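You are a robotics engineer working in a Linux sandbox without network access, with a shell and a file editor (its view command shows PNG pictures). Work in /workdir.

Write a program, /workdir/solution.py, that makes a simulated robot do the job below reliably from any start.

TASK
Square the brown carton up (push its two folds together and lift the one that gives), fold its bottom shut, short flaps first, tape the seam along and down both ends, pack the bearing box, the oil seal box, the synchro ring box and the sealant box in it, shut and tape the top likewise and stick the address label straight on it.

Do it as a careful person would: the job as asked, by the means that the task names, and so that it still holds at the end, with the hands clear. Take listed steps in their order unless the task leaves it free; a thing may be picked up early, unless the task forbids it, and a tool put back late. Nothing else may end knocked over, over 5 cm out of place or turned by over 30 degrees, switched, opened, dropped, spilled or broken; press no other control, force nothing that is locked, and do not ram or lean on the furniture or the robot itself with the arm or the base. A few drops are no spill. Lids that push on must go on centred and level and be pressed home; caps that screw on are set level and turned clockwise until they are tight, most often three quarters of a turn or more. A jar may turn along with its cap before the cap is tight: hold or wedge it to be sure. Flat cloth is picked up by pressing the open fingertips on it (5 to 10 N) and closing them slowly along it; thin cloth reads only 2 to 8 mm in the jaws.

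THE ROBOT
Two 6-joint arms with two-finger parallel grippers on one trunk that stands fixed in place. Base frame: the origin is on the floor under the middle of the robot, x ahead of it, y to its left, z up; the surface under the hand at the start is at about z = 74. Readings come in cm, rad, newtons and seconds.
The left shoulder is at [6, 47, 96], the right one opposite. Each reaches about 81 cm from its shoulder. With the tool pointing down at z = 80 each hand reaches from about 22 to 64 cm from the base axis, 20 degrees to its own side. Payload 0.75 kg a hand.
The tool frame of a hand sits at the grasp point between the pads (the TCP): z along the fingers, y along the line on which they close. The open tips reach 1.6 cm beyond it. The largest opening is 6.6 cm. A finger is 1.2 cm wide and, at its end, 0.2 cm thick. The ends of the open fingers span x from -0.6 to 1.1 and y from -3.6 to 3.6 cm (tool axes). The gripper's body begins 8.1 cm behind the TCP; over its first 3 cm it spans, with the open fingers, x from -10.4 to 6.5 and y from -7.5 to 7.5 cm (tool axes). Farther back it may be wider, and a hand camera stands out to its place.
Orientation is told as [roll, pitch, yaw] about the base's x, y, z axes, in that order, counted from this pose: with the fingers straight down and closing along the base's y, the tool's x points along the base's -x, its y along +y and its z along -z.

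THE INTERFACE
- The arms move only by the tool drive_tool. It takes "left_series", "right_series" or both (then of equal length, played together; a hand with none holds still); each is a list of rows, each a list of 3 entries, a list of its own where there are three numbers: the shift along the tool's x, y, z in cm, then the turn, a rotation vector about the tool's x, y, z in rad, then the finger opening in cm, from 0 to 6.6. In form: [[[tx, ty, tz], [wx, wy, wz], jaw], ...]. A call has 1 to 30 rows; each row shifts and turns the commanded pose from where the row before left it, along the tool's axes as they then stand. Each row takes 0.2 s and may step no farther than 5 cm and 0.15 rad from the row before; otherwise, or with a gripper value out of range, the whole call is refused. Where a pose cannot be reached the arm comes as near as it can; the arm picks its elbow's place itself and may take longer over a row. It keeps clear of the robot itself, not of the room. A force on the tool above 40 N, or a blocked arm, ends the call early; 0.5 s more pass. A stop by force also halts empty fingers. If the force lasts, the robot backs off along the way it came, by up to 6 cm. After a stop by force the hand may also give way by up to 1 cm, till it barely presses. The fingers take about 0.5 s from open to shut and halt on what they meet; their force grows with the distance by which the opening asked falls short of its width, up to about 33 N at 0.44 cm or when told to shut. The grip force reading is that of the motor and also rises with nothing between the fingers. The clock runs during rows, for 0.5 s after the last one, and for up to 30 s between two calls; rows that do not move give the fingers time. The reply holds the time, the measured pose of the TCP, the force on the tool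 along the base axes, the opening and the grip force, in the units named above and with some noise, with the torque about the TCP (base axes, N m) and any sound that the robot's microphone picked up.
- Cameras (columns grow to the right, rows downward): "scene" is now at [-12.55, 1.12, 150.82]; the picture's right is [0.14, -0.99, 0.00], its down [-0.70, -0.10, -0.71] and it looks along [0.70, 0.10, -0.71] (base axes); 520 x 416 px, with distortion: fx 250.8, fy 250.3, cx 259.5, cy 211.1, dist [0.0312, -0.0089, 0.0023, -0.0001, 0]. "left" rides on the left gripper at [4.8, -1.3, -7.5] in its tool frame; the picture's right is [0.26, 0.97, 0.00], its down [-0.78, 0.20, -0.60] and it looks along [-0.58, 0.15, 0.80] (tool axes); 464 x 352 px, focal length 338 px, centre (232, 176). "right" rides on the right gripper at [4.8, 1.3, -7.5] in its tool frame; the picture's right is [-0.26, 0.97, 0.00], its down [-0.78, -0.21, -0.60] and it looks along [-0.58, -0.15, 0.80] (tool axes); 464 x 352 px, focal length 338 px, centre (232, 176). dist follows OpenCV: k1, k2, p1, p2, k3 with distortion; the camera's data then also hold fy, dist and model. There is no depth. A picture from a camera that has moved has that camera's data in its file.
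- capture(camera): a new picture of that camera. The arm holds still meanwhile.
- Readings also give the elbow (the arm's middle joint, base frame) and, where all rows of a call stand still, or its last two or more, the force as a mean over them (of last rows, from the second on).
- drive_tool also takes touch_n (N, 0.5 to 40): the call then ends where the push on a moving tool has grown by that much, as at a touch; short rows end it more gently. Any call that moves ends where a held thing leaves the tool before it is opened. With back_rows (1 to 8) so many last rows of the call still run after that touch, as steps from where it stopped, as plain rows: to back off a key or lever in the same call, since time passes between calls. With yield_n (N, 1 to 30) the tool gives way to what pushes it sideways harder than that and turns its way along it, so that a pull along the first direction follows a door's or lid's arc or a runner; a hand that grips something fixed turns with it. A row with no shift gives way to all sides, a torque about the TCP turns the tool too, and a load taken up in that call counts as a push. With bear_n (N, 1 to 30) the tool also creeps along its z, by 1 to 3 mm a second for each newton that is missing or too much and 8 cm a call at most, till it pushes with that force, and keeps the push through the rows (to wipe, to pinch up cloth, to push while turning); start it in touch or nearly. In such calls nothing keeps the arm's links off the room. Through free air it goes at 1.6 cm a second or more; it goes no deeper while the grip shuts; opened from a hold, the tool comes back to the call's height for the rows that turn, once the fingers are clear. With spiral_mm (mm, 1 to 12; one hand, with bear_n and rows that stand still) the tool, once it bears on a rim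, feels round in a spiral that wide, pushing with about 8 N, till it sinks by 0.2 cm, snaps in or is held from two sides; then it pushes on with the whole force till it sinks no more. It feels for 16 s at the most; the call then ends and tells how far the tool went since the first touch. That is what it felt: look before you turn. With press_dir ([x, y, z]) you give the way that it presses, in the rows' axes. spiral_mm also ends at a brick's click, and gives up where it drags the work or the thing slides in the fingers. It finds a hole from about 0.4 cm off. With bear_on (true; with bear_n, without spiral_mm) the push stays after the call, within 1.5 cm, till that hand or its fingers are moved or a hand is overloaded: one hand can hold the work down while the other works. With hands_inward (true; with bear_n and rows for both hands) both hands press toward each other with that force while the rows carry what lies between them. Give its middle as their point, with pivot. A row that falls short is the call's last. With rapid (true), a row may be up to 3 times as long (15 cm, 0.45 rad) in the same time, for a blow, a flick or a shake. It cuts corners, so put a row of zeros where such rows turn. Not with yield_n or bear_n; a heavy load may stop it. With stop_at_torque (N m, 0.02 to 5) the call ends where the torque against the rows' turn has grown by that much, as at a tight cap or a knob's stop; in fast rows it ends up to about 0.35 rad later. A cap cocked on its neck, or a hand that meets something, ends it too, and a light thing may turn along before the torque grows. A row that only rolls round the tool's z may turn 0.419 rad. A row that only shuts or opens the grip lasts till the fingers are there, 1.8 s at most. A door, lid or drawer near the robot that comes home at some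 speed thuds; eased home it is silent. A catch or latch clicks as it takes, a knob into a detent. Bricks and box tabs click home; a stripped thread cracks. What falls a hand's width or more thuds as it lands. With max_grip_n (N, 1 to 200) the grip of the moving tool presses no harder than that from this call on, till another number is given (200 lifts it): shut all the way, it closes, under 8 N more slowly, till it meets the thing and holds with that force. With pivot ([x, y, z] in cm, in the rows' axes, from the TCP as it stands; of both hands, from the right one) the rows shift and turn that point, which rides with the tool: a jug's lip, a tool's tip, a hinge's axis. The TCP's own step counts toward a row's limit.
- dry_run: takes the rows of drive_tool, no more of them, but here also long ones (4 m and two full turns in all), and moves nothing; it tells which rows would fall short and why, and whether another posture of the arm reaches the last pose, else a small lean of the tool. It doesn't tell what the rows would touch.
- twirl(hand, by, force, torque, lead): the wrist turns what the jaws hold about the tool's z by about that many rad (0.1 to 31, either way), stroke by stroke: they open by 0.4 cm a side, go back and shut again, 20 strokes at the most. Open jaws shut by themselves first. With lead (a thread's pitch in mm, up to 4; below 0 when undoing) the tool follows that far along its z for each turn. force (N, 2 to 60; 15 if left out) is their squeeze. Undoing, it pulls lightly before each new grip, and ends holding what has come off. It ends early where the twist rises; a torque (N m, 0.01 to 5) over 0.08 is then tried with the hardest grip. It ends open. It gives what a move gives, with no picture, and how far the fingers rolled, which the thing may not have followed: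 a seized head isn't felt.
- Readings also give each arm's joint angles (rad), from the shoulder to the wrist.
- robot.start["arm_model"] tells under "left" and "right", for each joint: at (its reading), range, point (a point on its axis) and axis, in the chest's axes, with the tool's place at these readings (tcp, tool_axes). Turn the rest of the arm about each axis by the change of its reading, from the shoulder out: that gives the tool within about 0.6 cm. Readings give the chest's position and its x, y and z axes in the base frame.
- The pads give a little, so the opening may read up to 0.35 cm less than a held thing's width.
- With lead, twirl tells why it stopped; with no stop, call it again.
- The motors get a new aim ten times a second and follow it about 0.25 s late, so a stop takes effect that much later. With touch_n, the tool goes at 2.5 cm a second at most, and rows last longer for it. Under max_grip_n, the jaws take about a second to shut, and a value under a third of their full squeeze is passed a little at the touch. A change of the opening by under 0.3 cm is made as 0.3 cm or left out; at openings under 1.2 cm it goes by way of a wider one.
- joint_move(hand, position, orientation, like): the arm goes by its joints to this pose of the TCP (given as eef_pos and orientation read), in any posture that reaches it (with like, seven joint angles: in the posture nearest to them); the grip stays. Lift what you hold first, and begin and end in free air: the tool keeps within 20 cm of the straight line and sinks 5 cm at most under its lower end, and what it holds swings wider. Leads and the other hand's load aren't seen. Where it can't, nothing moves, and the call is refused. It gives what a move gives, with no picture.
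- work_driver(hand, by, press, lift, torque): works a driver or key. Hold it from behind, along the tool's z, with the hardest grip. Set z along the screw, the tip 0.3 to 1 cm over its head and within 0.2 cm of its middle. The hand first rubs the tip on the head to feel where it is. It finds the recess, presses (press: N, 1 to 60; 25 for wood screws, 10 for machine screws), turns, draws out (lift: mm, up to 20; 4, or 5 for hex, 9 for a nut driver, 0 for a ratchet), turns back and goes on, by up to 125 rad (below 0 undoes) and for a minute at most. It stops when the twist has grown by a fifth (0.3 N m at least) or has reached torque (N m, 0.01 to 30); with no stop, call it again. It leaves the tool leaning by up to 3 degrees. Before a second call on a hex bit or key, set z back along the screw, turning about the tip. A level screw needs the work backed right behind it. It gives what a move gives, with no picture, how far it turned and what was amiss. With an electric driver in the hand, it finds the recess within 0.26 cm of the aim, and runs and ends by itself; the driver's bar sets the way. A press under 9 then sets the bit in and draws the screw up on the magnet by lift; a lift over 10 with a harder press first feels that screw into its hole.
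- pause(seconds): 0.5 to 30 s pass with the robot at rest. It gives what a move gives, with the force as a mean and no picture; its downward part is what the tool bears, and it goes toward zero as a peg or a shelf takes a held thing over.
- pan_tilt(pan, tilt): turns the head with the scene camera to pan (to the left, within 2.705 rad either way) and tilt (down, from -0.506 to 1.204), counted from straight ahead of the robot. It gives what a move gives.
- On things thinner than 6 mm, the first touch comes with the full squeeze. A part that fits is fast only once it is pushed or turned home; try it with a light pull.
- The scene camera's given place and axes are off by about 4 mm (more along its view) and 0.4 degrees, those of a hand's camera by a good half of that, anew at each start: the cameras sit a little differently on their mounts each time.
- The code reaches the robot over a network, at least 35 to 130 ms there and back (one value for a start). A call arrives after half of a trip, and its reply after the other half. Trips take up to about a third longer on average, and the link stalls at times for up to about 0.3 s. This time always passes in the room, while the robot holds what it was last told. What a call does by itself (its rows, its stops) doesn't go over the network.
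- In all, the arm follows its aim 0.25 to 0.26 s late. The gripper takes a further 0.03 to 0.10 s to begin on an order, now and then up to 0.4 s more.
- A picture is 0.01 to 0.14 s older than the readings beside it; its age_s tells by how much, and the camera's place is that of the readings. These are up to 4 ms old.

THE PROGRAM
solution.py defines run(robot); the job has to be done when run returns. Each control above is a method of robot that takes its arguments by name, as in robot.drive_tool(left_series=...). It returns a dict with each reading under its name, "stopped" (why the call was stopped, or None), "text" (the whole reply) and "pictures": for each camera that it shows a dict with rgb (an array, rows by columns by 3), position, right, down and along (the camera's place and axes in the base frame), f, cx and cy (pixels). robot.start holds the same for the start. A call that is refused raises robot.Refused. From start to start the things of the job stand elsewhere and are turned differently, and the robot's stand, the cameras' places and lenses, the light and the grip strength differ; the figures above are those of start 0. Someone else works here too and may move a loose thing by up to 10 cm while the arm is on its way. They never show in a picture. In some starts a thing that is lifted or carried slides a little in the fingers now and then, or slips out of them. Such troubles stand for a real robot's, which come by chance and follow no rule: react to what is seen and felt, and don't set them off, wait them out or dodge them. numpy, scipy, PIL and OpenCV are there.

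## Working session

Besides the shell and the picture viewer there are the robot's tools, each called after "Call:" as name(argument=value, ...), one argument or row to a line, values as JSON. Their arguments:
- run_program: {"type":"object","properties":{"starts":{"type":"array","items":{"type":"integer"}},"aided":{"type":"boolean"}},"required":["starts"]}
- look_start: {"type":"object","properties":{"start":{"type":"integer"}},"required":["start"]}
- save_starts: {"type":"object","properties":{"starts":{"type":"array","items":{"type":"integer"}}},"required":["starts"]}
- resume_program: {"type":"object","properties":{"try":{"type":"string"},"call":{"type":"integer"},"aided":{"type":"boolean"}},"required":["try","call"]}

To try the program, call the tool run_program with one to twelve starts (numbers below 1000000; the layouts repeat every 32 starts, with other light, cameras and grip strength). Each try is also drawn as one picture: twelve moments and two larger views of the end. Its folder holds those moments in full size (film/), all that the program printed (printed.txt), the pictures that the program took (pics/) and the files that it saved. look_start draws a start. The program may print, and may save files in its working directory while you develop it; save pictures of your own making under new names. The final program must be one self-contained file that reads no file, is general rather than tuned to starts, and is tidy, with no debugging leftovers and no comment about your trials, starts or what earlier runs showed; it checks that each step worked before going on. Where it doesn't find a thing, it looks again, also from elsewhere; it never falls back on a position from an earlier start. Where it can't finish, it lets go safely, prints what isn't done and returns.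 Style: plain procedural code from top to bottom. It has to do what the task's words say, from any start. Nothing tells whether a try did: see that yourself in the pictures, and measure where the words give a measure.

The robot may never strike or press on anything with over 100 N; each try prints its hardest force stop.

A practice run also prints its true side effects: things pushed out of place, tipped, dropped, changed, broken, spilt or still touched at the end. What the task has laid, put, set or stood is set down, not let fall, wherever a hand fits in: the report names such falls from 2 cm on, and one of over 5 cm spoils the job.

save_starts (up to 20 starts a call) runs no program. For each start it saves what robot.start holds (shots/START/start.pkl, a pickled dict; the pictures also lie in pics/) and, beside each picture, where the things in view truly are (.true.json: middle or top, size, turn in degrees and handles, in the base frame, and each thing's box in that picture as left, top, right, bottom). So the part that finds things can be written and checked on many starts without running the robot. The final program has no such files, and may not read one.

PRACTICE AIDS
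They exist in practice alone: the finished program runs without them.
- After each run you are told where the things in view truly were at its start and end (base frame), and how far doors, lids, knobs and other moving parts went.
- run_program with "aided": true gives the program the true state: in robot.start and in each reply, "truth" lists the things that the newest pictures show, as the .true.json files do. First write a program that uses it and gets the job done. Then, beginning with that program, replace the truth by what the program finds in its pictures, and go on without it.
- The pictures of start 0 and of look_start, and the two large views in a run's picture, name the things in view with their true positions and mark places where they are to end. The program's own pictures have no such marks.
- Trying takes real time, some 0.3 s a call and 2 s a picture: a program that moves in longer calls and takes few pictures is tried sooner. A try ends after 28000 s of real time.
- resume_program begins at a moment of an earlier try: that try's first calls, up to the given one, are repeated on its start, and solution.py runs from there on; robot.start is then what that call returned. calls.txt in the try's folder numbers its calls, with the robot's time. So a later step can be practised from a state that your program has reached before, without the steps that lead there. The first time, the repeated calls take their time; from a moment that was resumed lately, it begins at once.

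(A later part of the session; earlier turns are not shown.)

```bash
cd /workdir && wc -l src/*.py && cat src/a_core.py
```

```text
   424 src/a_core.py
   363 src/b_see.py
   200 src/b_things.py
   246 src/c_open.py
   305 src/d_flaps.py
   238 src/e_tape.py
   164 src/f_pack.py
   130 src/g_label.py
    66 src/h_job.py
   117 src/z_dbg.py
  2253 total
"""Erect, tape, pack, close and label a carton with a two-armed robot. Lengths in cm, angles in rad."""
import cv2
import numpy as np
from scipy import ndimage, optimize
from scipy.spatial.transform import Rotation

TABLE = 74.0
UP = np.array([0.0, 0.0, 1.0])
HANDS = ('left', 'right')
SIDE = {'left': 1, 'right': -1}

# The arms
SHOULDER = {'left': np.array([6.0, 47.0, 96.0]), 'right': np.array([6.0, -47.0, 96.0])}
UPPER_ARM, FOREARM, WRIST_TO_TCP, ELBOW_KINK = 30.59, 30.0, 20.0, 0.196
TCP_TO_TIP = 1.6
OPEN = 6.6
POINTING_DOWN = np.diag([-1.0, 1.0, -1.0])
# Balls that cover a hand, in tool axes: x, y, z, radius
HAND_BALLS = np.array([[0, s * y, z, r] for s in (-1, 1) for y, z, r in
                       ((0.3, 0.6, 1.0), (3.3, 0.6, 1.0), (1.5, -2, 1.6), (4.0, -2, 1.6), (2, -5.5, 2.3),
                        (4.8, -5.5, 2.3), (2, -10.3, 3.0), (5.4, -10.3, 3.0))]
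                      + [[-8, 0, -11, 3.0], [-4.5, 0, -13.5, 3.0], [4.8, 0, -9, 2.2], [0, 0, -15, 3.8], [0, 0, -20, 3.8]])
# Edges of the left arm's foot on the robot's base, as x, y of both ends
BASE_TOP, BASE_COLOUR = 83.3, np.array([1.0, 1.0, 1.04])
ARM_FOOT = np.array([[2.5, 37.25, 9.5, 37.25], [10.75, 37.55, 15.35, 42.15], [1.5, 37.8, -2.1, 41.4],
                     [3.7, 41.25, 8.3, 41.25], [9.2, 41.5, 12.2, 44.5], [3.1, 41.8, 0.9, 44.0]])

# The carton, measured between its creases
LENGTH, WIDTH, HEIGHT, FLAP, CARD = 22.0, 15.0, 10.1, 7.5, 0.35

state = {}


class Failed(Exception):
    """A step can't be done; the message says which."""


class Again(Failed):
    """A step has not worked, but may when it is begun anew."""


def need(condition, trouble):
    if not condition:
        raise Again(trouble)


# ---------------------------------------------------------------- geometry

def vec(*values):
    return np.array(values, float)


def unit(v):
    return np.asarray(v, float) / np.linalg.norm(v)


def level(v):
    return np.asarray(v, float) * (1, 1, 0)


def heading(angle):
    return vec(np.cos(angle), np.sin(angle), 0)


def bearing(v):
    return np.arctan2(v[1], v[0])


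def wrap(angle, period=2 * np.pi):
    return (angle + period / 2) % period - period / 2


def turn(axis, angle):
    return Rotation.from_rotvec(unit(axis) * angle).as_matrix()


def rotvec(R):
    return Rotation.from_matrix(R).as_rotvec()


def frame(z, y):
    z = unit(z)
    y = unit(y - z * (y @ z))
    return np.stack([np.cross(y, z), y, z], 1)


def tilted(toward, tilt, roll=0.0):
    """Tool axes with the fingers tilted from straight down toward a level direction, closing level at roll 0."""
    return frame(-UP * np.cos(tilt) + toward * np.sin(tilt), np.cross(UP, toward)) @ turn(UP, roll)


def tip_at(point, R, *jaw):
    """The pose that has the middle of the fingertips at a point."""
    return (np.asarray(point, float) - TCP_TO_TIP * R[:, 2], R) + jaw


# ---------------------------------------------------------------- kinematics

def joints_for(hand, p, R, flip=False):
    """Waist, shoulder, elbow and three wrist angles for a pose."""
    wrist = p - WRIST_TO_TCP * R[:, 2] - SHOULDER[hand]
    bend = np.arccos(np.clip((wrist @ wrist - UPPER_ARM ** 2 - FOREARM ** 2) / (2 * UPPER_ARM * FOREARM), -1, 1))
    lean = (np.arctan2(np.hypot(*wrist[:2]), wrist[2])
            - np.arctan2(FOREARM * np.sin(bend), UPPER_ARM + FOREARM * np.cos(bend)))
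    M = (turn(UP, bearing(wrist)) @ turn((0, 1, 0), lean + bend)).T @ R
    twist, pitch, roll = np.arctan2(M[1, 2], M[0, 2]), np.arccos(np.clip(M[2, 2], -1, 1)), np.arctan2(M[2, 1], -M[2, 0])
    if flip:
        twist, pitch, roll = wrap(twist + np.pi), -pitch, wrap(roll + np.pi)
    return vec(bearing(wrist), lean - ELBOW_KINK, bend + ELBOW_KINK, twist, pitch, roll)


def slack(hand, p, R, flip=False):
    """How far a pose is inside the joint ranges; below 0 it is out of reach."""
    q = joints_for(hand, p, R, flip)
    return min(1.2 - q[1], q[2] - 0.55, 3.05 - q[2], 3.05 - abs(q[3]), 2.15 - q[4], q[4] + 1.8, 3.05 - abs(q[5]))


def comfort(hand, poses, flip=False):
    """How far a series of poses keeps from the joints' limits, and from making a joint jump."""
    q = np.array([joints_for(hand, *pose[:2], flip) for pose in poses])
    return min(min(slack(hand, *pose[:2], flip) for pose in poses), 0.3 * (1.3 - np.abs(np.diff(q, axis=0)).max()))


def arm_at(hand, q):
    """TCP, tool axes and the forearm's direction for rows of joint angles."""
    q = np.atleast_2d(q)
    upper = Rotation.from_euler('ZY', np.stack([q[:, 0], q[:, 1] + ELBOW_KINK], 1)).as_matrix()
    fore = Rotation.from_euler('ZY', np.stack([q[:, 0], q[:, 1] + q[:, 2]], 1)).as_matrix()
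    R = fore @ Rotation.from_euler('ZYZ', q[:, 3:]).as_matrix()
    p = SHOULDER[hand] + UPPER_ARM * upper[:, :, 2] + FOREARM * fore[:, :, 2] + WRIST_TO_TCP * R[:, :, 2]
    return p, R, fore[:, :, 2]


def arm_balls(hand, q):
    """Centres (rows by balls by 3) and radii of balls that cover the hand and forearm."""
    p, R, fore = arm_at(hand, q)
    centres = p[:, None] + np.einsum('nij,kj->nki', R, HAND_BALLS[:, :3])
    forearm = centres[:, -1:] - fore[:, None] * vec(6, 12, 18, 24, 30)[:, None]
    return np.concatenate([centres, forearm], 1), np.r_[HAND_BALLS[:, 3], [3.6] * 5]


def plan_distance(points, *names):
    """How far points are from the nearest of some obstacles, seen from above."""
    return np.min([np.linalg.norm(np.maximum(np.abs(level(points - middle) @ axes) - np.asarray(size) / 2, 0), axis=-1)
                   for middle, axes, size in map(state['obstacles'].get, names)], 0)


def clearance(hand, q, names=None):
    """For rows of joint angles, the least distance to the other arm, and to all obstacles or the named ones."""
    centres, radii = arm_balls(hand, q)
    nearest = np.full(len(centres), 99.0)
    for middle, axes, size in map(state['obstacles'].get, names or state['obstacles']):
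        outside = np.abs((centres - middle) @ axes) - np.asarray(size) / 2
        distance = np.linalg.norm(np.maximum(outside, 0), axis=2) + np.minimum(outside.max(2), 0)
        nearest = np.minimum(nearest, (distance - radii).min(1))
    others, other_radii = arm_balls(other(hand), joints(other(hand)))
    between = np.linalg.norm(centres[:, :, None] - others[0], axis=3) - radii[:, None] - other_radii
    return np.minimum(nearest, between.min((1, 2)))


# ---------------------------------------------------------------- readings

def other(hand):
    return 'left' if hand == 'right' else 'right'


def measured(hand):
    reply = state['reply']
    return (np.array(reply[hand + '_eef_pos'], float),
            Rotation.from_euler('xyz', reply[hand + '_orientation']).as_matrix() @ POINTING_DOWN)


def tip(hand):
    p, R = measured(hand)
    return p + TCP_TO_TIP * R[:, 2]


def gap(hand):
    return state['reply'][hand + '_finger_gap']


def joints(hand):
    q = state['reply'][hand + '_joint angles']
    sign = -SIDE[hand]
    return vec(sign * q[0], q[1], q[3], sign * q[4], q[5], sign * q[6])


# ---------------------------------------------------------------- motion
# For each hand, 'goal' is the pose wanted, 'trim' the shift and turn added to it against sag and
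# friction, 'sag' the part of that which it needs in free air, and 'aim' the pose that the robot was last told.

def begin(robot):
    state.update(robot=robot, reply=robot.start, goal={}, aim={}, trim={}, sag={}, heard='', jaw={h: OPEN for h in HANDS})
    state.update({'camera error': np.zeros(6), 'white balance': 1.0, 'fallen': set(), 'packed': {}})
    state['obstacles'] = {'table': (vec(60, 0, TABLE - 10), np.eye(3), (200, 300, 20)),
                          'robot base': (vec(-2.2, 0, 73.3), np.eye(3), (40, 120, 20)),
                          'leaflet and wall': (vec(92, 0, 90), np.eye(3), (40, 300, 32))}
    for hand in HANDS:
        restart(hand, measured(hand))


def restart(hand, pose):
    state['goal'][hand] = state['aim'][hand] = pose
    state['trim'][hand] = np.zeros(6)
    state['sag'][hand] = 0.0


def drive(paths, **options):
    """Play rows of (position, axes, opening) for one hand or both; returns why the robot stopped, if it did."""
    for first in range(0, max(map(len, paths.values())), 30):
        series = {}
        for hand, path in paths.items():
            rows = []
            for p1, R1, jaw in path[first:first + 30]:
                p, R = state['aim'][hand]
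                rows.append([(R.T @ (p1 - p)).tolist(), rotvec(R.T @ R1).tolist(), float(jaw)])
                state['aim'][hand] = (p1, R1)
            series[hand + '_series'] = rows
        reply = state['reply'] = state['robot'].drive_tool(**series, **options)
        state['heard'] += ''.join(line for line in reply['text'].splitlines() if line.startswith('heard'))
        if reply['stopped'] or 'out of reach' in reply['text']:
            for hand in paths:
                restart(hand, measured(hand))
            if reply['stopped']:
                keep_pressing([hand for hand in HANDS if hand not in paths])
            return reply['stopped'] or 'out of reach'
    return None


def keep_pressing(hands):
    """A stop lets both arms go slack; give a hand that had no part in it its push back."""
    for hand in hands:
        (p, R), (p_now, R_now) = state['aim'][hand], measured(hand)
        step = [(R_now.T @ (p - state['sag'][hand] * UP - p_now) / 4).tolist(), [0.0] * 3, float(state['jaw'][hand])]
        state['aim'][hand] = (p, R_now)
        state['reply'] = state['robot'].drive_tool(**{hand + '_series': [step] * 4})
        if state['reply']['stopped']:
            for either in HANDS:
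                restart(either, measured(either))


def move(speed=12.0, spin=0.6, **arguments):
    """Straight moves: left= and right= take a pose (position, axes[, opening]) or a list of them."""
    routes = {h: arguments.pop(h) for h in HANDS if h in arguments}
    routes = {h: [route] if isinstance(route, tuple) else route for h, route in routes.items()}
    last = {h: state['aim'][h] for h in routes}
    paths = {h: [] for h in routes}
    for i in range(max(map(len, routes.values()))):
        steps = {}
        for hand, route in routes.items():
            p, R, *jaw = route[min(i, len(route) - 1)]
            state['goal'][hand], trim = (p, R), state['trim'][hand]
            state['jaw'][hand] = jaw[0] if jaw else state['jaw'][hand]
            R = Rotation.from_rotvec(trim[3:]).as_matrix() @ R
            steps[hand] = (p + trim[:3] - last[hand][0], rotvec(last[hand][1].T @ R))
        seconds = max(max(np.linalg.norm(d) / speed, np.linalg.norm(w) / spin) for d, w in steps.values())
        count = max(1, int(np.ceil(seconds / 0.2)))
        for hand, (d, w) in steps.items():
            p, R = last[hand][:2]
            paths[hand] += [(p + d * k / count, R @ Rotation.from_rotvec(w * k / count).as_matrix(), state['jaw'][hand])
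                            for k in range(1, count + 1)]
            last[hand] = paths[hand][-1]
    return drive(paths, **arguments)


def correct(hand, pressing=(), gain=0.8):
    """Add what the hand misses its goal by to its trim, except along the directions in which it presses."""
    (p, R), (p_now, R_now) = state['goal'][hand], measured(hand)
    miss = p - p_now
    for direction in pressing:
        miss = miss - direction * (miss @ direction)
    limit = np.repeat([6.5, 0.15], 3)
    state['trim'][hand] = np.clip(state['trim'][hand] + gain * np.r_[miss, rotvec(R @ R_now.T)], -limit, limit)
    if not pressing:
        state['sag'][hand] = np.clip(state['trim'][hand][2], 0, 1.3)


def steer(hand, poses, speed=8.0, pressing=()):
    """Go through the poses one call at a time, correcting after each. Joint friction alone can stop a call, so
    a stopped one is tried once more."""
    for pose in poses:
        trim = state['trim'][hand]
        if move(speed, **{hand: pose}):
            state['trim'][hand] = trim
            if move(speed / 2, **{hand: pose}):
                return
        correct(hand, pressing)


def stand_firm(hand):
    """Let a hand that presses on something push back against what moves it aside."""
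    if np.linalg.norm(level(measured(hand)[0] - state['goal'][hand][0])) > 0.25:
        correct(hand, [UP], 1.0)
        move(5, **{hand: state['goal'][hand]})


def press_down(hand, depth=4.2):
    """Aim a hand that rests on something so far below where it is, or less far where that is too much.
    Where it then stands becomes its goal."""
    goal, trim = state['goal'][hand], state['trim'][hand].copy()
    for _ in range(5):
        trim[2] = measured(hand)[0][2] - depth - goal[0][2]
        state['trim'][hand] = trim.copy()
        if move(4, **{hand: goal}):
            depth *= 0.85
        elif measured(hand)[0][2] - state['aim'][hand][0][2] > depth - 0.4:
            break
    aside = level(measured(hand)[0] - state['goal'][hand][0])
    state['goal'][hand] = shifted(hand, aside)
    state['trim'][hand][:3] -= aside


def bear_down(hand, pose):
    """Keep the push that the hand exerts, and add to it till the hand is down at the pose."""
    state['trim'][hand][:3] = state['aim'][hand][0] - pose[0]
    for _ in range(4):
        move(5, **{hand: pose})
        if measured(hand)[0][2] < pose[0][2] + 0.15:
            break
        correct(hand, gain=1.0)


def shifted(hand, by, *jaw):
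    p, R = state['goal'][hand]
    return (p + by, R) + jaw


def withdraw(hand, *shifts):
    """Take a hand away through shifts from where it is; where the arm can't go straight, by its joints."""
    p, R = state['goal'][hand]
    if move(8, **{hand: [(p + shift, R) for shift in shifts]}):
        for shift in shifts:
            if (p + shift)[2] > measured(hand)[0][2] + 1:
                joint_move(hand, raised(hand, joints_for(hand, p + shift, R, joints(hand)[4] < 0), 0))


def set_jaw(hand, opening, **options):
    state['jaw'][hand] = opening
    return drive({hand: [state['aim'][hand] + (opening,)] * 4}, **options)


def joint_move(hand, q):
    """Go to joint angles along a straight line in joint space, in halves where the robot refuses the whole."""
    p, R, _ = arm_at(hand, q)
    sign = -SIDE[hand]
    like = [float(a) for a in (sign * q[0], q[1], 0.0, q[2], sign * q[3], q[4], sign * q[5])]
    try:
        state['reply'] = state['robot'].joint_move(
            hand=hand, position=p[0].tolist(), like=like,
            orientation=Rotation.from_matrix(R[0] @ POINTING_DOWN).as_euler('xyz').tolist())
    except state['robot'].Refused as refusal:
        if np.abs(q - joints(hand)).max() < 0.4:
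            raise Again('the %s arm has no way on: %s' % (hand, refusal))
        joint_move(hand, (q + joints(hand)) / 2)
        joint_move(hand, q)
        return
    restart(hand, measured(hand) if state['reply']['stopped'] else (p[0], R[0]))
    if state['reply']['stopped']:
        keep_pressing([other(hand)])


def raised(hand, q, lift):
    """Joint angles with the tool higher up, and drawn toward the shoulder as far as that takes."""
    p, R, _ = arm_at(hand, q)
    wrist = p[0] - WRIST_TO_TCP * R[0][:, 2] + lift * UP - SHOULDER[hand]
    wrist[:2] *= min(1.0, np.sqrt(max(57.0 ** 2 - wrist[2] ** 2, 400)) / np.hypot(*wrist[:2]))
    lifted = joints_for(hand, SHOULDER[hand] + wrist + WRIST_TO_TCP * R[0][:, 2], R[0], q[4] < 0)
    if np.abs(lifted[3:] - q[3:]).max() > 1.2 or lifted[4] > 2.1 or np.abs(lifted[3:]).max() > 3.05:
        lifted[3:] = q[3:]
    return lifted


def travel(hand, pose, flip=False):
    """Go from free air to a pose in free air, lifting the way as far as it takes to pass clear of everything."""
    if slack(hand, *pose[:2], flip) < -0.1:
        raise Failed('the %s arm does not reach %s' % (hand, np.round(pose[0])))
    start, end = joints(hand), joints_for(hand, *pose[:2], flip)
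    along = np.linspace(0, 1, 24)[:, None]
    at_start, at_end = clearance(hand, start)[0], clearance(hand, end)[0]
    best = None
    for first, second in sorted(((a, b) for a in range(0, 36, 7) for b in range(0, 36, 7)), key=sum):
        stops = [start] + [raised(hand, q, lift) for q, lift in ((start, first), (end, second)) if lift] + [end]
        q = np.concatenate([a + (b - a) * along for a, b in zip(stops, stops[1:])])
        wanted = np.minimum(4.0, np.minimum(at_start - 0.5 + 6 * np.abs(q - start).max(1),
                                            at_end - 0.5 + 6 * np.abs(q - end).max(1)))
        spare = (clearance(hand, q) - wanted).min()
        if best is None or spare > best[0]:
            best = (spare, stops)
        if spare >= 0:
            break
    for q in best[1][1:]:
        joint_move(hand, q)
    if len(pose) > 2 and pose[2] != state['jaw'][hand]:
        set_jaw(hand, pose[2])


def park(hand):
    """Put a hand up at its own side, out of the way and out of the scene camera's view of the work."""
    place = vec(30, 50 * SIDE[hand], 108)
    if np.linalg.norm(measured(hand)[0] - place) > 5:
        travel(hand, (place, tilted(heading(0), 0.5)))


def viewing(hand, eye, target):
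    """The most comfortable pose that has a hand's camera at one point, looking at another."""
    place, along = vec(4.8, -1.3 * SIDE[hand], -7.5), vec(-0.58, 0.15 * SIDE[hand], 0.8)
    mount = frame(along, vec(0, 1, 0))
    axes = [frame(target - eye, vec(0.6, 0.8, 0)) @ turn(UP, spin) @ mount.T for spin in np.arange(0, 6.2, 0.3)]
    return max(((eye - R @ place, R) for R in axes),
               key=lambda pose: min(slack(hand, *pose), 0.05 * clearance(hand, joints_for(hand, *pose))[0]))


def feel_table(hand, pose, heights=(3.0, 1.5)):
    """Lower a hand to a pose that rests on the table; returns how much higher it reads there than expected."""
    p, R = pose[:2]
    steer(hand, [(p + z * UP, R) for z in heights])
    sunk = []
    for z in np.arange(heights[-1] - 0.7, -3.0, -0.5):
        height = measured(hand)[0][2]
        stopped = move(5, **{hand: (p + z * UP, R)})
        sunk.append(height - measured(hand)[0][2])
        if stopped or sunk[-1] < 0.1 and (max(sunk) > 0.25 or len(sunk) > 2):
            break
    return measured(hand)[0][2] - p[2]
```

```bash
cd /workdir && cat src/b_see.py src/b_things.py
```

```text
# ---------------------------------------------------------------- pictures
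# Things are found by fitting models of them, made of flat four-cornered faces, to the edges in a picture.

HEAD_PAN, HEAD_TILT = -0.1, 0.85
# A colour's bounds: weights for log(red / green) and log(green / blue), and the least weighted sum
COLOURS = {'red': ((1, -0.55, 0.25), (1, 0, 0.3)),
           'orange': ((0, 1, 0.6), (1, 0, 0.33)),
           'yellow': ((-1.8, 1, 0.2), (1, 0.1, 0.0)),
           'green': ((-1, 0, 0.12), (0, 1, -0.03)),
           'blue': ((0, -1, 0.16), (-1, 0, 0.05))}


def project(picture, points):
    d = (np.asarray(points) - picture['position']) @ np.array([picture[k] for k in ('right', 'down', 'along')]).T
    x, y = d[..., 0] / np.maximum(d[..., 2], 0.1), d[..., 1] / np.maximum(d[..., 2], 0.1)
    if 'dist' in picture:
        k1, k2, p1, p2, k3 = picture['dist']
        r2 = np.minimum(x * x + y * y, 3.0)
        s = 1 + r2 * (k1 + r2 * (k2 + r2 * k3))
        x, y = x * s + 2 * p1 * x * y + p2 * (r2 + 2 * x * x), y * s + p1 * (r2 + 2 * y * y) + 2 * p2 * x * y
    return np.stack([picture['cx'] + picture['f'] * x, picture['cy'] + picture.get('fy', picture['f']) * y], -1)


def pixels_per_cm(picture, point):
    return picture['f'] / max(1.0, (point - picture['position']) @ picture['along'])


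def sample(image, pixels):
    rows = pixels.astype(np.float32).reshape(-1, pixels.shape[-2], 2)
    return cv2.remap(image, rows, None, cv2.INTER_LINEAR).reshape(pixels.shape[:-1] + image.shape[2:])


def turn_head(pan):
    state['reply'] = state['robot'].pan_tilt(pan=pan, tilt=HEAD_TILT)


def remounted(picture, error):
    """The picture's data with its camera shifted and turned by a small error, given in the camera's axes."""
    axes = np.array([picture[k] for k in ('right', 'down', 'along')])
    right, down, along = Rotation.from_rotvec(error[3:]).as_matrix().T @ axes
    return dict(picture, position=picture['position'] + error[:3] @ axes, right=right, down=down, along=along)


def look(camera='scene'):
    """A new picture, with its colours and its edges. An edge is a vector at twice the angle of its normal."""
    picture = state['robot'].capture(camera=camera)['pictures'][camera]
    picture = remounted(picture, state['camera error'] * (camera == 'scene'))
    rgb = picture['rgb'] * np.float32(state['white balance'] if camera == 'scene' else 1)
    smooth = cv2.GaussianBlur(rgb, (0, 0), 0.7)
    picture['hsv'] = cv2.cvtColor(smooth / 255, cv2.COLOR_RGB2HSV)
    picture['chroma'] = -np.diff(np.log(smooth + 6), axis=2)
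    shades = cv2.transform(np.log(rgb + 12), np.float32([[0.33, 0.33, 0.33], [2, -2, 0], [1, 0.5, -1.5]]))
    shades = cv2.GaussianBlur(shades, (0, 0), 0.8)
    gx, gy = (cv2.Sobel(shades, -1, a, 1 - a, scale=1 / 8) for a in (1, 0))
    edges = np.dstack([(gx * gx - gy * gy).sum(2), 2 * (gx * gy).sum(2)])
    strength = np.hypot(edges[..., 0], edges[..., 1])
    edges /= (cv2.dilate(strength, np.ones((3, 3))) + 3 * np.median(strength[::3, ::3]))[..., None]
    picture['clear'] = np.ones(rgb.shape[:2], np.float32)
    if camera == 'scene':
        for hand in HANDS:
            centres, radii = arm_balls(hand, joints(hand))
            for centre, radius in zip(centres[0], radii):
                pixel = tuple(int(a) for a in np.clip(project(picture, centre), -999, 999))
                cv2.circle(picture['clear'], pixel, int(radius * pixels_per_cm(picture, centre) + 0.5), 0, -1)
        dark = (picture['hsv'][..., 1] < 0.2) & (picture['hsv'][..., 2] < 0.6)
        picture['clear'][cv2.dilate(dark.astype(np.uint8), np.ones((5, 5))) == 0] = 1
    picture['edges'] = {0: edges * picture['clear'][..., None]}
    return picture


def coloured(picture, colour):
    first, second = (picture['chroma'] @ np.float32(bound[:2]) > bound[2] for bound in COLOURS[colour])
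    return (first & second).astype(np.uint8)


def whitish(picture):
    hsv = picture['hsv']
    return ((hsv[..., 1] < 0.25) & (hsv[..., 2] > 0.85 * np.percentile(hsv[::2, ::2, 2], 99))).astype(np.uint8)


def cuboid(middle, size):
    """The six faces of an upright box, its top last."""
    square = vec((-1, -1), (1, -1), (1, 1), (-1, 1))
    faces = [np.roll(np.c_[square, [side] * 4], axis, 1) for axis in (1, 2, 0) for side in (-1, 1)]
    return np.asarray(middle) + np.array(faces) * np.asarray(size) / 2


def line(p, q, count):
    """The outline of a straight edge."""
    return np.linspace(p, q, 2 * count + 1)[1::2], np.tile(np.subtract(q, p) / count, (count, 1))


def circle(middle, radius, count=24):
    """The outline of a level circle."""
    angles = np.linspace(0, 2 * np.pi, count, endpoint=False)
    ring = np.stack([np.cos(angles), np.sin(angles), 0 * angles], 1) * radius
    return middle + ring, np.cross(UP, ring) * 2 * np.pi / count


def joined(outlines):
    return [np.concatenate(part) for part in zip(*outlines)]


def outline(faces, eye, step=1.0):
    """Points along the edges of faces that an eye sees, each with the piece of edge that it stands for."""
    starts, sides = faces.reshape(-1, 3), (np.roll(faces, -1, 1) - faces).reshape(-1, 3)
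    _, once = np.unique(np.round(2 * starts + sides, 1) + 0.0, axis=0, return_index=True)
    starts, sides = starts[once], sides[once]
    counts = np.ceil(np.linalg.norm(sides, axis=1) / step).astype(int)
    index = np.repeat(np.arange(len(sides)), counts)
    pieces = sides[index] / counts[index, None]
    points = starts[index] + pieces * (np.arange(len(index)) - (np.cumsum(counts) - counts)[index] + 0.5)[:, None]
    rays = (eye - points) / np.linalg.norm(eye - points, axis=1, keepdims=True)
    a, b = faces[:, 1] - faces[:, 0], faces[:, 3] - faces[:, 0]
    into_face = np.linalg.inv(np.stack([a, b, np.cross(a, b)], 2))
    origin = (points - faces[:, :1]) @ into_face.transpose(0, 2, 1)
    way = rays @ into_face.transpose(0, 2, 1)
    distance = -origin[..., 2] / np.where(np.abs(way[..., 2]) < 1e-9, 1e-9, way[..., 2])
    hit = origin[..., :2] + distance[..., None] * way[..., :2]
    seen = ~((distance > 0.2) & (np.abs(hit - 0.5).max(2) < 0.5)).any(0)
    return points[seen], pieces[seen]


def rigid(faces, step=1.0):
    return lambda eye: outline(faces, eye, step)


def agreement(picture, points, pieces, blur=0, shifts=np.zeros((1, 3))):
    """For each shift of an outline, how many pixels of it lie on edges; also how many pixels of it are in view."""
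    blur = round(2 * blur) / 2 if blur > 0.6 else 0
    if blur not in picture['edges']:
        picture['edges'][blur] = cv2.GaussianBlur(picture['edges'][0], (0, 0), blur)
    pixels = project(picture, points)
    dx, dy = (project(picture, points + pieces) - pixels).T
    length = np.hypot(dx, dy) + 1e-6
    wanted = np.stack([dy * dy - dx * dx, -2 * dx * dy], 1) / length[:, None]
    found = sample(picture['edges'][blur], project(picture, points + shifts[:, None]))
    return found.reshape(len(shifts), -1) @ wanted.ravel(), length @ sample(picture['clear'], pixels) + 1e-6


def fit_place(picture, model, middle, yaw, reach, swing, step=1.0):
    """Slide and turn a model, up to reach and swing from a guess, to where it fits the edges best.
    model(eye) gives its outline in its own axes. Returns the middle, the yaw and the share of outline found."""
    def search(middle, yaws, reach, step):
        steps = np.arange(-round(reach / step), round(reach / step) + 1) * step
        shifts = np.stack(np.meshgrid(steps, steps, [0.0]), -1).reshape(-1, 3)
        found = []
        for i, angle in enumerate(yaws):
            Q = turn(UP, angle)
            if i == 0 or step == first_step:
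                points, pieces = model((picture['position'] - middle) @ Q)
            every = 2 if len(shifts) > 100 else 1
            on_edges, in_view = agreement(picture, middle + points[::every] @ Q.T, pieces[::every] @ Q.T,
                                          0.6 * step * pixels_per_cm(picture, middle), shifts)
            found.append((on_edges.max() / in_view, middle + shifts[on_edges.argmax()], angle))
        return sorted(found, key=lambda entry: -entry[0])

    first_step = step
    radius = np.linalg.norm(level(model(picture['position'] - middle)[0]), axis=1).max()
    count = np.ceil(swing * radius / (1.5 * step))
    results = []
    for share, middle, yaw in search(middle, yaw + np.linspace(-swing, swing, int(2 * count + 1)), reach, step)[:3]:
        for step in first_step * vec(0.45, 0.25, 0.1):
            share, middle, yaw = search(middle, yaw + vec(0, -1.6, 1.6) * step / radius, 2 * step, step)[0]
        results.append((middle, yaw, share))
    return max(results, key=lambda result: result[2])


def fit_edges(picture, model, guess, spread, blurs):
    """The parameters, within about their spread of a guess, for which the outline model(parameters) lies best on
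    the edges; also the share of it that is found."""
    def cost(x, blur):
        on_edges, in_view = agreement(picture, *model(guess + x * spread), blur)
        return 0.003 * x @ x - on_edges[0] / in_view

    x = np.zeros(len(guess))
    for blur in blurs:
        simplex = x + 0.7 * blur / blurs[0] * (np.eye(len(x) + 1)[:, 1:] - 0.3)
        fit = optimize.minimize(cost, x, (blur,), 'Nelder-Mead', options=dict(initial_simplex=simplex, maxfev=60, xatol=0.02))
        x = fit.x
    return guess + x * spread, -fit.fun


def fit_silhouette(picture, rim, corners, guess, spread):
    """The parameters for which the hull of corners(parameters) passes through the rim pixels, and by how many
    pixels it misses them. Spread tells how far each parameter is likely to be from the guess."""
    def misses(parameters):
        pixels = project(picture, corners(parameters))
        hull = pixels[cv2.convexHull(pixels.astype(np.float32), returnPoints=False)[:, 0]]
        sides = np.roll(hull, -1, 0) - hull
        normals = sides[:, ::-1] * (1, -1) / (np.linalg.norm(sides, axis=1, keepdims=True) + 1e-9)
        return np.r_[(rim @ normals.T - (hull * normals).sum(1)).max(1), 3 * (parameters - guess) / spread]

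    parameters = guess
    for loss, scale in (('soft_l1', 5.0), ('cauchy', 1.5)):
        fit = optimize.least_squares(misses, parameters, loss=loss, f_scale=scale, x_scale=spread, max_nfev=15, ftol=1e-3)
        parameters = fit.x
    return parameters, np.median(np.abs(fit.fun))


def patches(picture, mask, z, region, bridge, area):
    """The middles of a mask's patches of about an area, seen on a level plane within a region (x, y, reach).
    Gaps narrower than the bridge don't part a patch."""
    step = 0.3
    steps = np.arange(-region[2], region[2], step)
    grid = np.stack(np.broadcast_arrays(region[0] + steps[:, None], region[1] + steps, z), -1)
    plan = (sample(mask.astype(np.float32), project(picture, grid)) > 0.5).astype(np.uint8)
    count, labels = cv2.connectedComponents(cv2.dilate(plan, np.ones((int(bridge / step) | 1,) * 2)))
    found = []
    for label in np.flatnonzero(np.bincount(labels[plan > 0], minlength=count) > 12):
        hull = cv2.moments(cv2.convexHull(np.argwhere((labels == label) & (plan > 0)).astype(np.float32)))
        if 0.25 * area < hull['m00'] * step ** 2 < 2.5 * area:
            found.append(grid[0, 0] + step * vec(hull['m10'], hull['m01'], 0) / hull['m00'])
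    return found


def share_in(picture, mask, points):
    """The share of points, of those in view, that fall in a mask."""
    pixels = project(picture, points).reshape(-1, 2)
    clear = sample(picture['clear'], pixels)
    return sample(mask.astype(np.float32), pixels) @ clear / (clear.sum() + 1e-6)


def calibrate():
    """Find how the scene camera sits on its mount from where it sees the feet of the robot's own arms."""
    state['camera error'] = np.zeros(6)
    picture = look()
    base = np.array([(x, y, BASE_TOP) for x in range(2, 16) for y in range(-30, 30)])
    grey = np.median(sample(picture['rgb'], project(picture, base)), 0) / BASE_COLOUR
    state['white balance'] = grey.mean() / grey
    steps = np.arange(-1.8, 1.8, 0.07)
    shifts = np.stack(np.meshgrid(steps, steps, [0.0]), -1).reshape(-1, 3)
    feet, seen = [], []
    for side in (1, -1):
        ends = np.insert(ARM_FOOT.reshape(-1, 2, 2) * (1, side), 2, BASE_TOP, axis=2)
        points, pieces = joined(line(p, q, 10) for p, q in ends)
        on_edges, in_view = agreement(picture, points, pieces, 1.0, shifts)
        if in_view > 40 and on_edges.max() > 0.25 * in_view:
            feet.append(points.mean(0))
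            seen.append(project(picture, feet[-1] + shifts[on_edges.argmax()]))
    if feet:
        spread = vec(0.2, 0.2, 0.3, 0.004, 0.004, 0.004)
        state['camera error'] = optimize.least_squares(
            lambda error: np.r_[(project(remounted(picture, error), feet) - seen).ravel() / 0.35, error / spread],
            np.zeros(6), x_scale=spread).x


def seek(what, finder, free_hands=HANDS):
    """Look for a thing with the scene camera; failing that, take the free hands away and look from other sides."""
    for pan in (None, HEAD_PAN + 0.35, HEAD_PAN - 0.35, HEAD_PAN):
        if pan is not None:
            for hand in free_hands:
                park(hand)
            turn_head(pan)
        found = finder(look())
        if found is not None:
            if pan not in (None, HEAD_PAN):
                turn_head(HEAD_PAN)
            return found
    raise Failed('%s is nowhere to be seen' % what)


# ---------------------------------------------------------------- seeing the carton
# state['carton'] tells where and how the carton is expected: the place on the table under its middle, its yaw, its
# attitude and its shape. The shape, in degrees, is the angle between the walls, the fold of each of the four upper
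# flaps, and the fold of the lower ones.

FLAP_NAMES = ('right', 'far', 'left', 'near')
STANDING = np.eye(3)
LYING = np.array([[1.0, 0, 0], [0, 0, -1], [0, 1, 0]])
ON_END = np.array([[0.0, 0, -1], [0, 1, 0], [1, 0, 0]])


def carton_faces(carton):
    """The walls and flaps, each wall followed by its two flaps, around the carton's place and along its yaw."""
    a, b = (LENGTH + CARD) * heading(0), WIDTH * heading(np.radians(carton['walls'])) + vec(0, CARD, 0)
    corners = np.array([-a - b, a - b, a + b, b - a]) / 2
    faces = []
    for i, name in enumerate(FLAP_NAMES):
        p, q = corners[i], corners[(i + 1) % 4]
        along, height = unit(q - p), HEIGHT / 2 - CARD * (i % 2)
        faces.append([p - height * UP, q - height * UP, q + height * UP, p + height * UP])
        for end, angle in ((1, np.radians(carton[name])), (-1, np.radians(carton['lower']))):
            hinge = np.array([p + 0.3 * along, q - 0.3 * along]) + end * (height + CARD / 2 * np.sin(angle)) * UP
            width = FLAP * (end * np.cos(angle) * UP + np.sin(angle) * vec(-along[1], along[0], 0))
            faces.append([hinge[0], hinge[1], hinge[1] + width, hinge[0] + width])
    faces = np.array(faces) @ carton['attitude'].T
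    return faces + (0.1 - faces[..., 2].min()) * UP


def fit_carton(picture, carton, ranges, reach, swing):
    """Fit the carton's place and yaw, and those angles of its shape that have ranges to be sought in."""
    def merit(trial):
        faces = trial['place'] + carton_faces(trial) @ turn(UP, trial['yaw']).T
        on_edges, in_view = agreement(picture, *outline(faces, picture['position'], 1.5))
        return on_edges[0] - 0.2 * in_view

    for step in (1.0, 0.5):
        place, yaw, share = fit_place(picture, rigid(carton_faces(carton), 1.5), carton['place'], carton['yaw'],
                                      reach, swing, step)
        carton = dict(carton, place=place, yaw=yaw, share=share)
        for name, (low, high) in ranges.items():
            angles = np.arange(low, high + 1, 3.0) if step == 1 else np.clip(carton[name] + vec(-3, -1.5, 0, 1.5, 3), low, high)
            carton = max((dict(carton, **{name: angle}) for angle in angles), key=merit)
        reach, swing = 1.0, 0.04
    return carton


def find_carton(picture, ranges, reach=11.0, swing=0.45):
    """The carton as expected, or moved by up to reach and swing; or None."""
    expected = state['carton']
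    guesses = [expected]
    if 'walls' in ranges and expected['attitude'][2, 2] == 0:
        guesses += [dict(expected, walls=angle) for angle in np.arange(ranges['walls'][0] + 2, ranges['walls'][1], 16)
                    if abs(angle - expected['walls']) > 10]
    best = fit_carton(picture, expected, ranges, 2.0, 0.08)
    for guess in guesses:
        if best['share'] > 0.38 and guess is not expected:
            break
        best = max(best, fit_carton(picture, guess, ranges, reach, swing), key=lambda fit: fit['share'] + 0.02 * (fit is best))
    #D saw(best, ranges)
    return best if best['share'] > 0.27 else None


def note_carton(carton):
    state['carton'] = carton
    corners, Q = carton_faces(carton).reshape(-1, 3), turn(UP, carton['yaw'])
    state['obstacles']['carton'] = (carton['place'] + Q @ (corners.max(0) + corners.min(0)) / 2, Q, np.ptp(corners, axis=0) + 1)


def expect_carton(**changes):
    note_carton(dict(state['carton'], **changes))


def see_carton(free_hands=(), **ranges):
    note_carton(seek('the carton', lambda picture: find_carton(picture, ranges), free_hands))


def confirm_carton():
    """Look once more before touching the carton, as someone may have moved it meanwhile."""
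    before = state['carton']
    see_carton()
    if np.linalg.norm(state['carton']['place'] - before['place']) + 10 * abs(state['carton']['yaw'] - before['yaw']) > 1.5:
        raise Again('the carton has been moved')
    note_carton(before)


def confirm_attitude(before):
    """See that the carton has been turned as expected, and has not stayed as it was before."""
    picture = look()
    now, then = (fit_carton(picture, carton, {}, 11.0, 0.45) for carton in (state['carton'], before))
    #D print('attitude %.2f was %.2f' % (now['share'], then['share']))
    if then['share'] > max(now['share'], 0.27):
        note_carton(then)
        raise Again('the carton has slipped')


def carton_pose():
    """The middle of the carton's walls, and the level direction of its yaw."""
    carton = state['carton']
    return carton['place'] + carton_faces(carton)[::3, :, 2].mean() * UP, heading(carton['yaw'])


# ---------------------------------------------------------------- seeing the other things

# Each box's colour and size. A box that has been found is given by the middle of its top, its yaw, and its size
# as it lies; one that has slipped out of a hand, as state['fallen'] tells, may stand on its edge.
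BOXES = {'bearing box': ('blue', (5.2, 5.2, 2.2)),
         'oil seal box': ('yellow', (5.5, 5.5, 2.0)),
         'synchro ring box': ('green', (5.6, 5.6, 3.0)),
         'sealant box': ('red', (11.5, 3.4, 2.8))}
BOARD = (20.0, 26.0, 0.9)
LABEL_LENGTH, LABEL_WIDTH, FEEDER = 11.4, 7.6, (11.8, 12.0, 7.5)
# The tape gun's frame has its origin in the roller, x from the handle toward the roller and z along the roller.
ROLLER_RADIUS, GUN_HALF_WIDTH = 1.2, 2.9
HANDLE = cuboid((-22.8, 3.3, 0), (13.4, 2.2, 3.1))
ROLL = vec(-10.7, 6.05, 0)


def find_box(picture, name, region, floor=TABLE + BOARD[2]):
    colour, (length, width, height) = BOXES[name]
    mask = coloured(picture, colour)
    with_print = mask | cv2.dilate(mask, np.ones((9, 9))) & (picture['hsv'][..., 1] < 0.18)
    found = []
    for size in [(length, width, height)] + [(length, height, width)] * (name in state['fallen']):
        for spot in patches(picture, mask, floor + size[2] / 2, region, 3.6, 45):
            spot = (patches(picture, with_print, spot[2], (*spot[:2], size[0] / 2 + 4), 3.6, 45) + [spot])[0]
            middle, yaw, share = fit_place(picture, rigid(cuboid(size[2] / 2 * UP, size)), level(spot) + floor * UP, 0.0, 0.3,
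                                           np.pi / (4 if size[0] == size[1] else 2), 0.3)
            inside, around = (middle + outline(cuboid(size[2] / 2 * UP, np.add(size, margin)), picture['position'] - middle)[0]
                              @ turn(UP, yaw).T for margin in (-0.8, 4.0))
            found.append((share + share_in(picture, with_print, inside) - 2 * share_in(picture, mask, around) - 0.05 * size[2],
                          middle + size[2] * UP, yaw, size))
    best = max(found, key=lambda entry: entry[0], default=(0,))
    #D if DBGV: print(name, [(round(f[0],2), f[1][:2].round(), f[3][2]) for f in found])
    return best[1:] if best[0] > 0.23 else None


def find_gun(picture, region):
    """The roller's middle and the axes of the gun as it lies on the table, or None."""
    def model(eye):
        return joined((outline(HANDLE - ROLL, eye), circle(2.65 * UP, 5.35), circle(2.65 * UP, 3.6),
                       circle(2.65 * UP - ROLL, ROLLER_RADIUS, 8)))

    red, orange = coloured(picture, 'red'), coloured(picture, 'orange')
    for hub in patches(picture, red, TABLE + 5.5, region, 0, 40):
        if share_in(picture, orange, circle(hub, 4.5)[0]) > 0.5:
            middle, yaw, share = fit_place(picture, model, level(hub) + (TABLE + GUN_HALF_WIDTH) * UP, 0.0, 2.0, 0.9, 0.7)
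            G = turn(UP, yaw)
            #D if DBGV: print('gun', share, share_in(picture, red, middle + (0.8 * HANDLE[-1] + 0.2 * HANDLE[-1].mean(0) - ROLL) @ G.T))
            if share > 0.25:
                return middle - G @ ROLL, G
    return None


def grip_on_gun(hold):
    """The hand's pose in the gun's frame. A hold is the TCP's distance from the roller, and how far the handle at
    the TCP and the roller lie beyond the TCP along the fingers."""
    swing = np.arcsin(np.clip((hold[2] - hold[1]) / hold[0], -0.9, 0.9))
    return vec(-hold[0], 3.3, hold[1]), (turn((0, 1, 0), swing) @ POINTING_DOWN).T


def held_gun(hold):
    """The roller's middle and the gun's axes for a hold, as the right hand stands."""
    (p, R), (grip, axes) = measured('right'), grip_on_gun(hold)
    G = R @ axes.T
    return p - G @ grip, G


def see_handle(hold):
    """The hold on the gun as the hand's camera sees it, or None."""
    picture = look('right')
    p, R = measured('right')
    front = np.array([(x, 3.3 + y * side, z) for x in (-24.5, -16.1) for side in (-1, 1) for y, z in ((0.8, 1.55), (1.1, 1.2), (1.1, -1.2))])

    def corners(trial):
        grip, axes = grip_on_gun(trial)
        return p + trial[4] * R[:, 1] + (front - grip) @ (R @ turn(UP, trial[3]) @ axes.T).T

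    red = cv2.morphologyEx(coloured(picture, 'red') & (picture['hsv'][..., 1] > 0.55), cv2.MORPH_OPEN, np.ones((9, 9)))
    rims = [rim[:, 0] for rim in cv2.findContours(red, cv2.RETR_EXTERNAL, cv2.CHAIN_APPROX_NONE)[0] if rim[..., 1].min() < 3]
    rim = max(rims, key=len, default=[])
    if len(rim) < 300:
        return None
    found, miss = fit_silhouette(picture, rim[rim.min(1) > 3][::4], corners, np.r_[hold, 0, 0], vec(1, 1, 3, 0.1, 0.2))
    #D print('   handle', found.round(2), 'miss %.1f' % miss)
    return found[:3] if miss < 3 else None


def see_held_gun(hold):
    """The hold on the gun as the scene camera sees it, edge on, and the share of its outline that is found."""
    picture = look()
    roller, G = held_gun(hold)
    edges = [outline(HANDLE, (picture['position'] - roller) @ G), line((0.8, -0.9, -2.4), (0.8, -0.9, 2.4), 8)]
    for side in (-2.4, 2.4):
        edges += [line((0, -1.2, side), (-6, 1, side), 8), line((-7, 2, side), (-13, 1, side), 8)]
    points, pieces = joined(edges)

    def model(trial):
        roller, G = held_gun(trial)
        return roller + points @ G.T, pieces @ G.T

    return max((fit_edges(picture, model, hold + vec(0, 0, aside), vec(0.8, 0.8, 1.5), (2.5, 1.0)) for aside in (-2.5, 0, 2.5)),
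               key=lambda fit: fit[1])


def see_box_closely(hand, name, top, yaw, size):
    """The middle of a box's top and its yaw as a hand's camera sees it from close by, or None."""
    picture = look(hand)
    body = cuboid(-size[2] / 2 * UP, size)[-2:].reshape(-1, 3)
    corners = lambda place, margin=0.0: place[:3] + (body + margin * level(np.sign(body))) @ turn(UP, place[3]).T
    near = np.zeros(picture['rgb'].shape[:2], np.uint8)
    cv2.fillConvexPoly(near, cv2.convexHull(project(picture, corners(np.r_[top, yaw], 2.5)).astype(np.int32)), 1)
    mask = cv2.morphologyEx(coloured(picture, BOXES[name][0]) & near, cv2.MORPH_OPEN, np.ones((5, 5)))
    if mask.sum() < 3 * pixels_per_cm(picture, top) ** 2:
        return None
    cv2.fillConvexPoly(near, cv2.convexHull(cv2.findNonZero(mask)), 2)
    rim = np.argwhere((near == 2) & ndimage.binary_dilation(near < 2) & (cv2.dilate(mask, np.ones((5, 5))) > 0))[::4, ::-1]
    place, miss = fit_silhouette(picture, rim, corners, np.r_[top, yaw], vec(2, 2, 0.5, 0.3))
    #D if DBGV: print('close', name, place - np.r_[top, yaw], 'miss %.1f' % miss, len(rim))
    return (place[:3], place[3]) if miss < 4 else None


def find_label(picture, z, region, yaw=0.0):
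    """The middle of the label, lying level at a height, and the direction of its length; or None."""
    white, face = whitish(picture), cuboid((0, 0, 0), (LABEL_LENGTH, LABEL_WIDTH, 0))[-1:]
    found = []
    for spot in patches(picture, white, z, region, 1.2, 86):
        middle, angle, share = fit_place(picture, rigid(face, 0.7), spot, yaw, 2.0, 0.7, 0.5)
        inside, around = (middle + outline(face * scale, picture['position'])[0] @ turn(UP, angle).T for scale in (0.85, 1.3))
        found.append((share + share_in(picture, white, inside) - 2 * share_in(picture, white, around), middle, heading(angle)))
    best = max(found, key=lambda entry: entry[0], default=(0,))
    #D if DBGV: print('label', [(round(f[0],2), f[1][:2].round()) for f in found])
    return best[1:] if best[0] > 0.7 else None


def see_held_label(hand, along):
    """The middle of the label, which droops from a hand, and the bearing of its length; or None."""
    picture = look()
    arch = np.array([(s * LABEL_LENGTH, side * LABEL_WIDTH / 2, -2.6 * s * s) for s in np.linspace(-0.5, 0.5, 4) for side in (-1, 1)])
    middle = tip(hand) + 4 * along - 0.8 * UP
    near = cv2.circle(np.zeros(picture['clear'].shape, np.uint8), tuple(int(a) for a in project(picture, middle)),
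                      int(8.5 * pixels_per_cm(picture, middle)), 1, -1)
    white = cv2.morphologyEx(whitish(picture) & near, cv2.MORPH_CLOSE, np.ones((3, 3)))
    rim = max(cv2.findContours(white, cv2.RETR_EXTERNAL, cv2.CHAIN_APPROX_NONE)[0], key=len, default=[])
    if len(rim) < 45:
        return None
    found, miss = fit_silhouette(picture, rim[:, 0], lambda pose: pose[:3] + Rotation.from_euler('ZYX', pose[3:]).apply(arch),
                                 np.r_[middle, bearing(along), 0.3, 0], vec(6, 6, 1.5, 0.9, 0.6, 0.6))
    #D print('   held label', found[:3].round(1), np.degrees(found[3:]).round(0), 'miss %.1f' % miss)
    return (found[:3], found[3]) if miss < 1 else None


def see_gun(free_hands=HANDS):
    roller, G = state['gun'] = seek('the tape gun', lambda picture: find_gun(picture, (50, -48, 30)), free_hands)
    state['obstacles']['gun'] = (roller + G @ vec(-7.4, 5.1, 0), G, (17.2, 12.6, 2 * GUN_HALF_WIDTH))
    state['obstacles']['handle'] = (roller + G @ HANDLE.mean((0, 1)), G, np.ptp(HANDLE, axis=(0, 1)))


def see_label():
    middle, along = state['label'] = seek('the label', lambda picture: find_label(picture, TABLE + FEEDER[2], (63, 6, 28)))
    state['obstacles']['feeder'] = (middle + 2.6 * along - FEEDER[2] / 2 * UP, turn(UP, bearing(along)), FEEDER)


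def loose_box(picture, name):
    """A box on the board or on the table, or None."""
    found = find_box(picture, name, (44, 6, 38))
    if found and 'board' in state['obstacles'] and plan_distance(found[0], 'board') > 1:
        found = find_box(picture, name, (*found[0][:2], 10), TABLE)
    inside = found and np.abs((found[0] - state['carton']['place']) @ turn(UP, state['carton']['yaw']))[:2] < (12, 8.5)
    return None if found is None or inside.all() else found


def see_box(name):
    return seek('the ' + name, lambda picture: loose_box(picture, name))


def see_board():
    """Find the boxes, and the board that they lie on."""
    picture = look()
    for name in BOXES:
        top, yaw, size = loose_box(picture, name) or see_box(name)
        state['obstacles'][name] = (top - size[2] / 2 * UP, turn(UP, yaw), size)
    middle = level(np.mean([state['obstacles'][name][0] for name in BOXES], 0)) + TABLE * UP
    middle, yaw, _ = fit_place(picture, rigid(cuboid(BOARD[2] / 2 * UP, BOARD)[-1:]), middle, 0.0, 3.0, np.pi / 2)
    state['obstacles']['board'] = (middle + 2 * UP, turn(UP, yaw), BOARD[:2] + (4.0,))
    #D print('board', middle, np.degrees(yaw).round(), true_of('order board'))


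def survey():
    """Take the arms out of view and find the carton, the gun and the label."""
    for hand in HANDS:
        park(hand)
    turn_head(HEAD_PAN)
    calibrate()
    state['carton'] = dict.fromkeys(FLAP_NAMES + ('lower',), 0.0)
    state['carton'].update(walls=2.0, attitude=LYING, place=vec(43, -22, TABLE), yaw=-1.5)
    note_carton(seek('the carton', lambda picture: find_carton(picture, {}, 20.0, 0.75)))
    see_gun()
    see_label()
    #D print('gun', state['obstacles']['gun'][0], 'label', state['label'][0])
```

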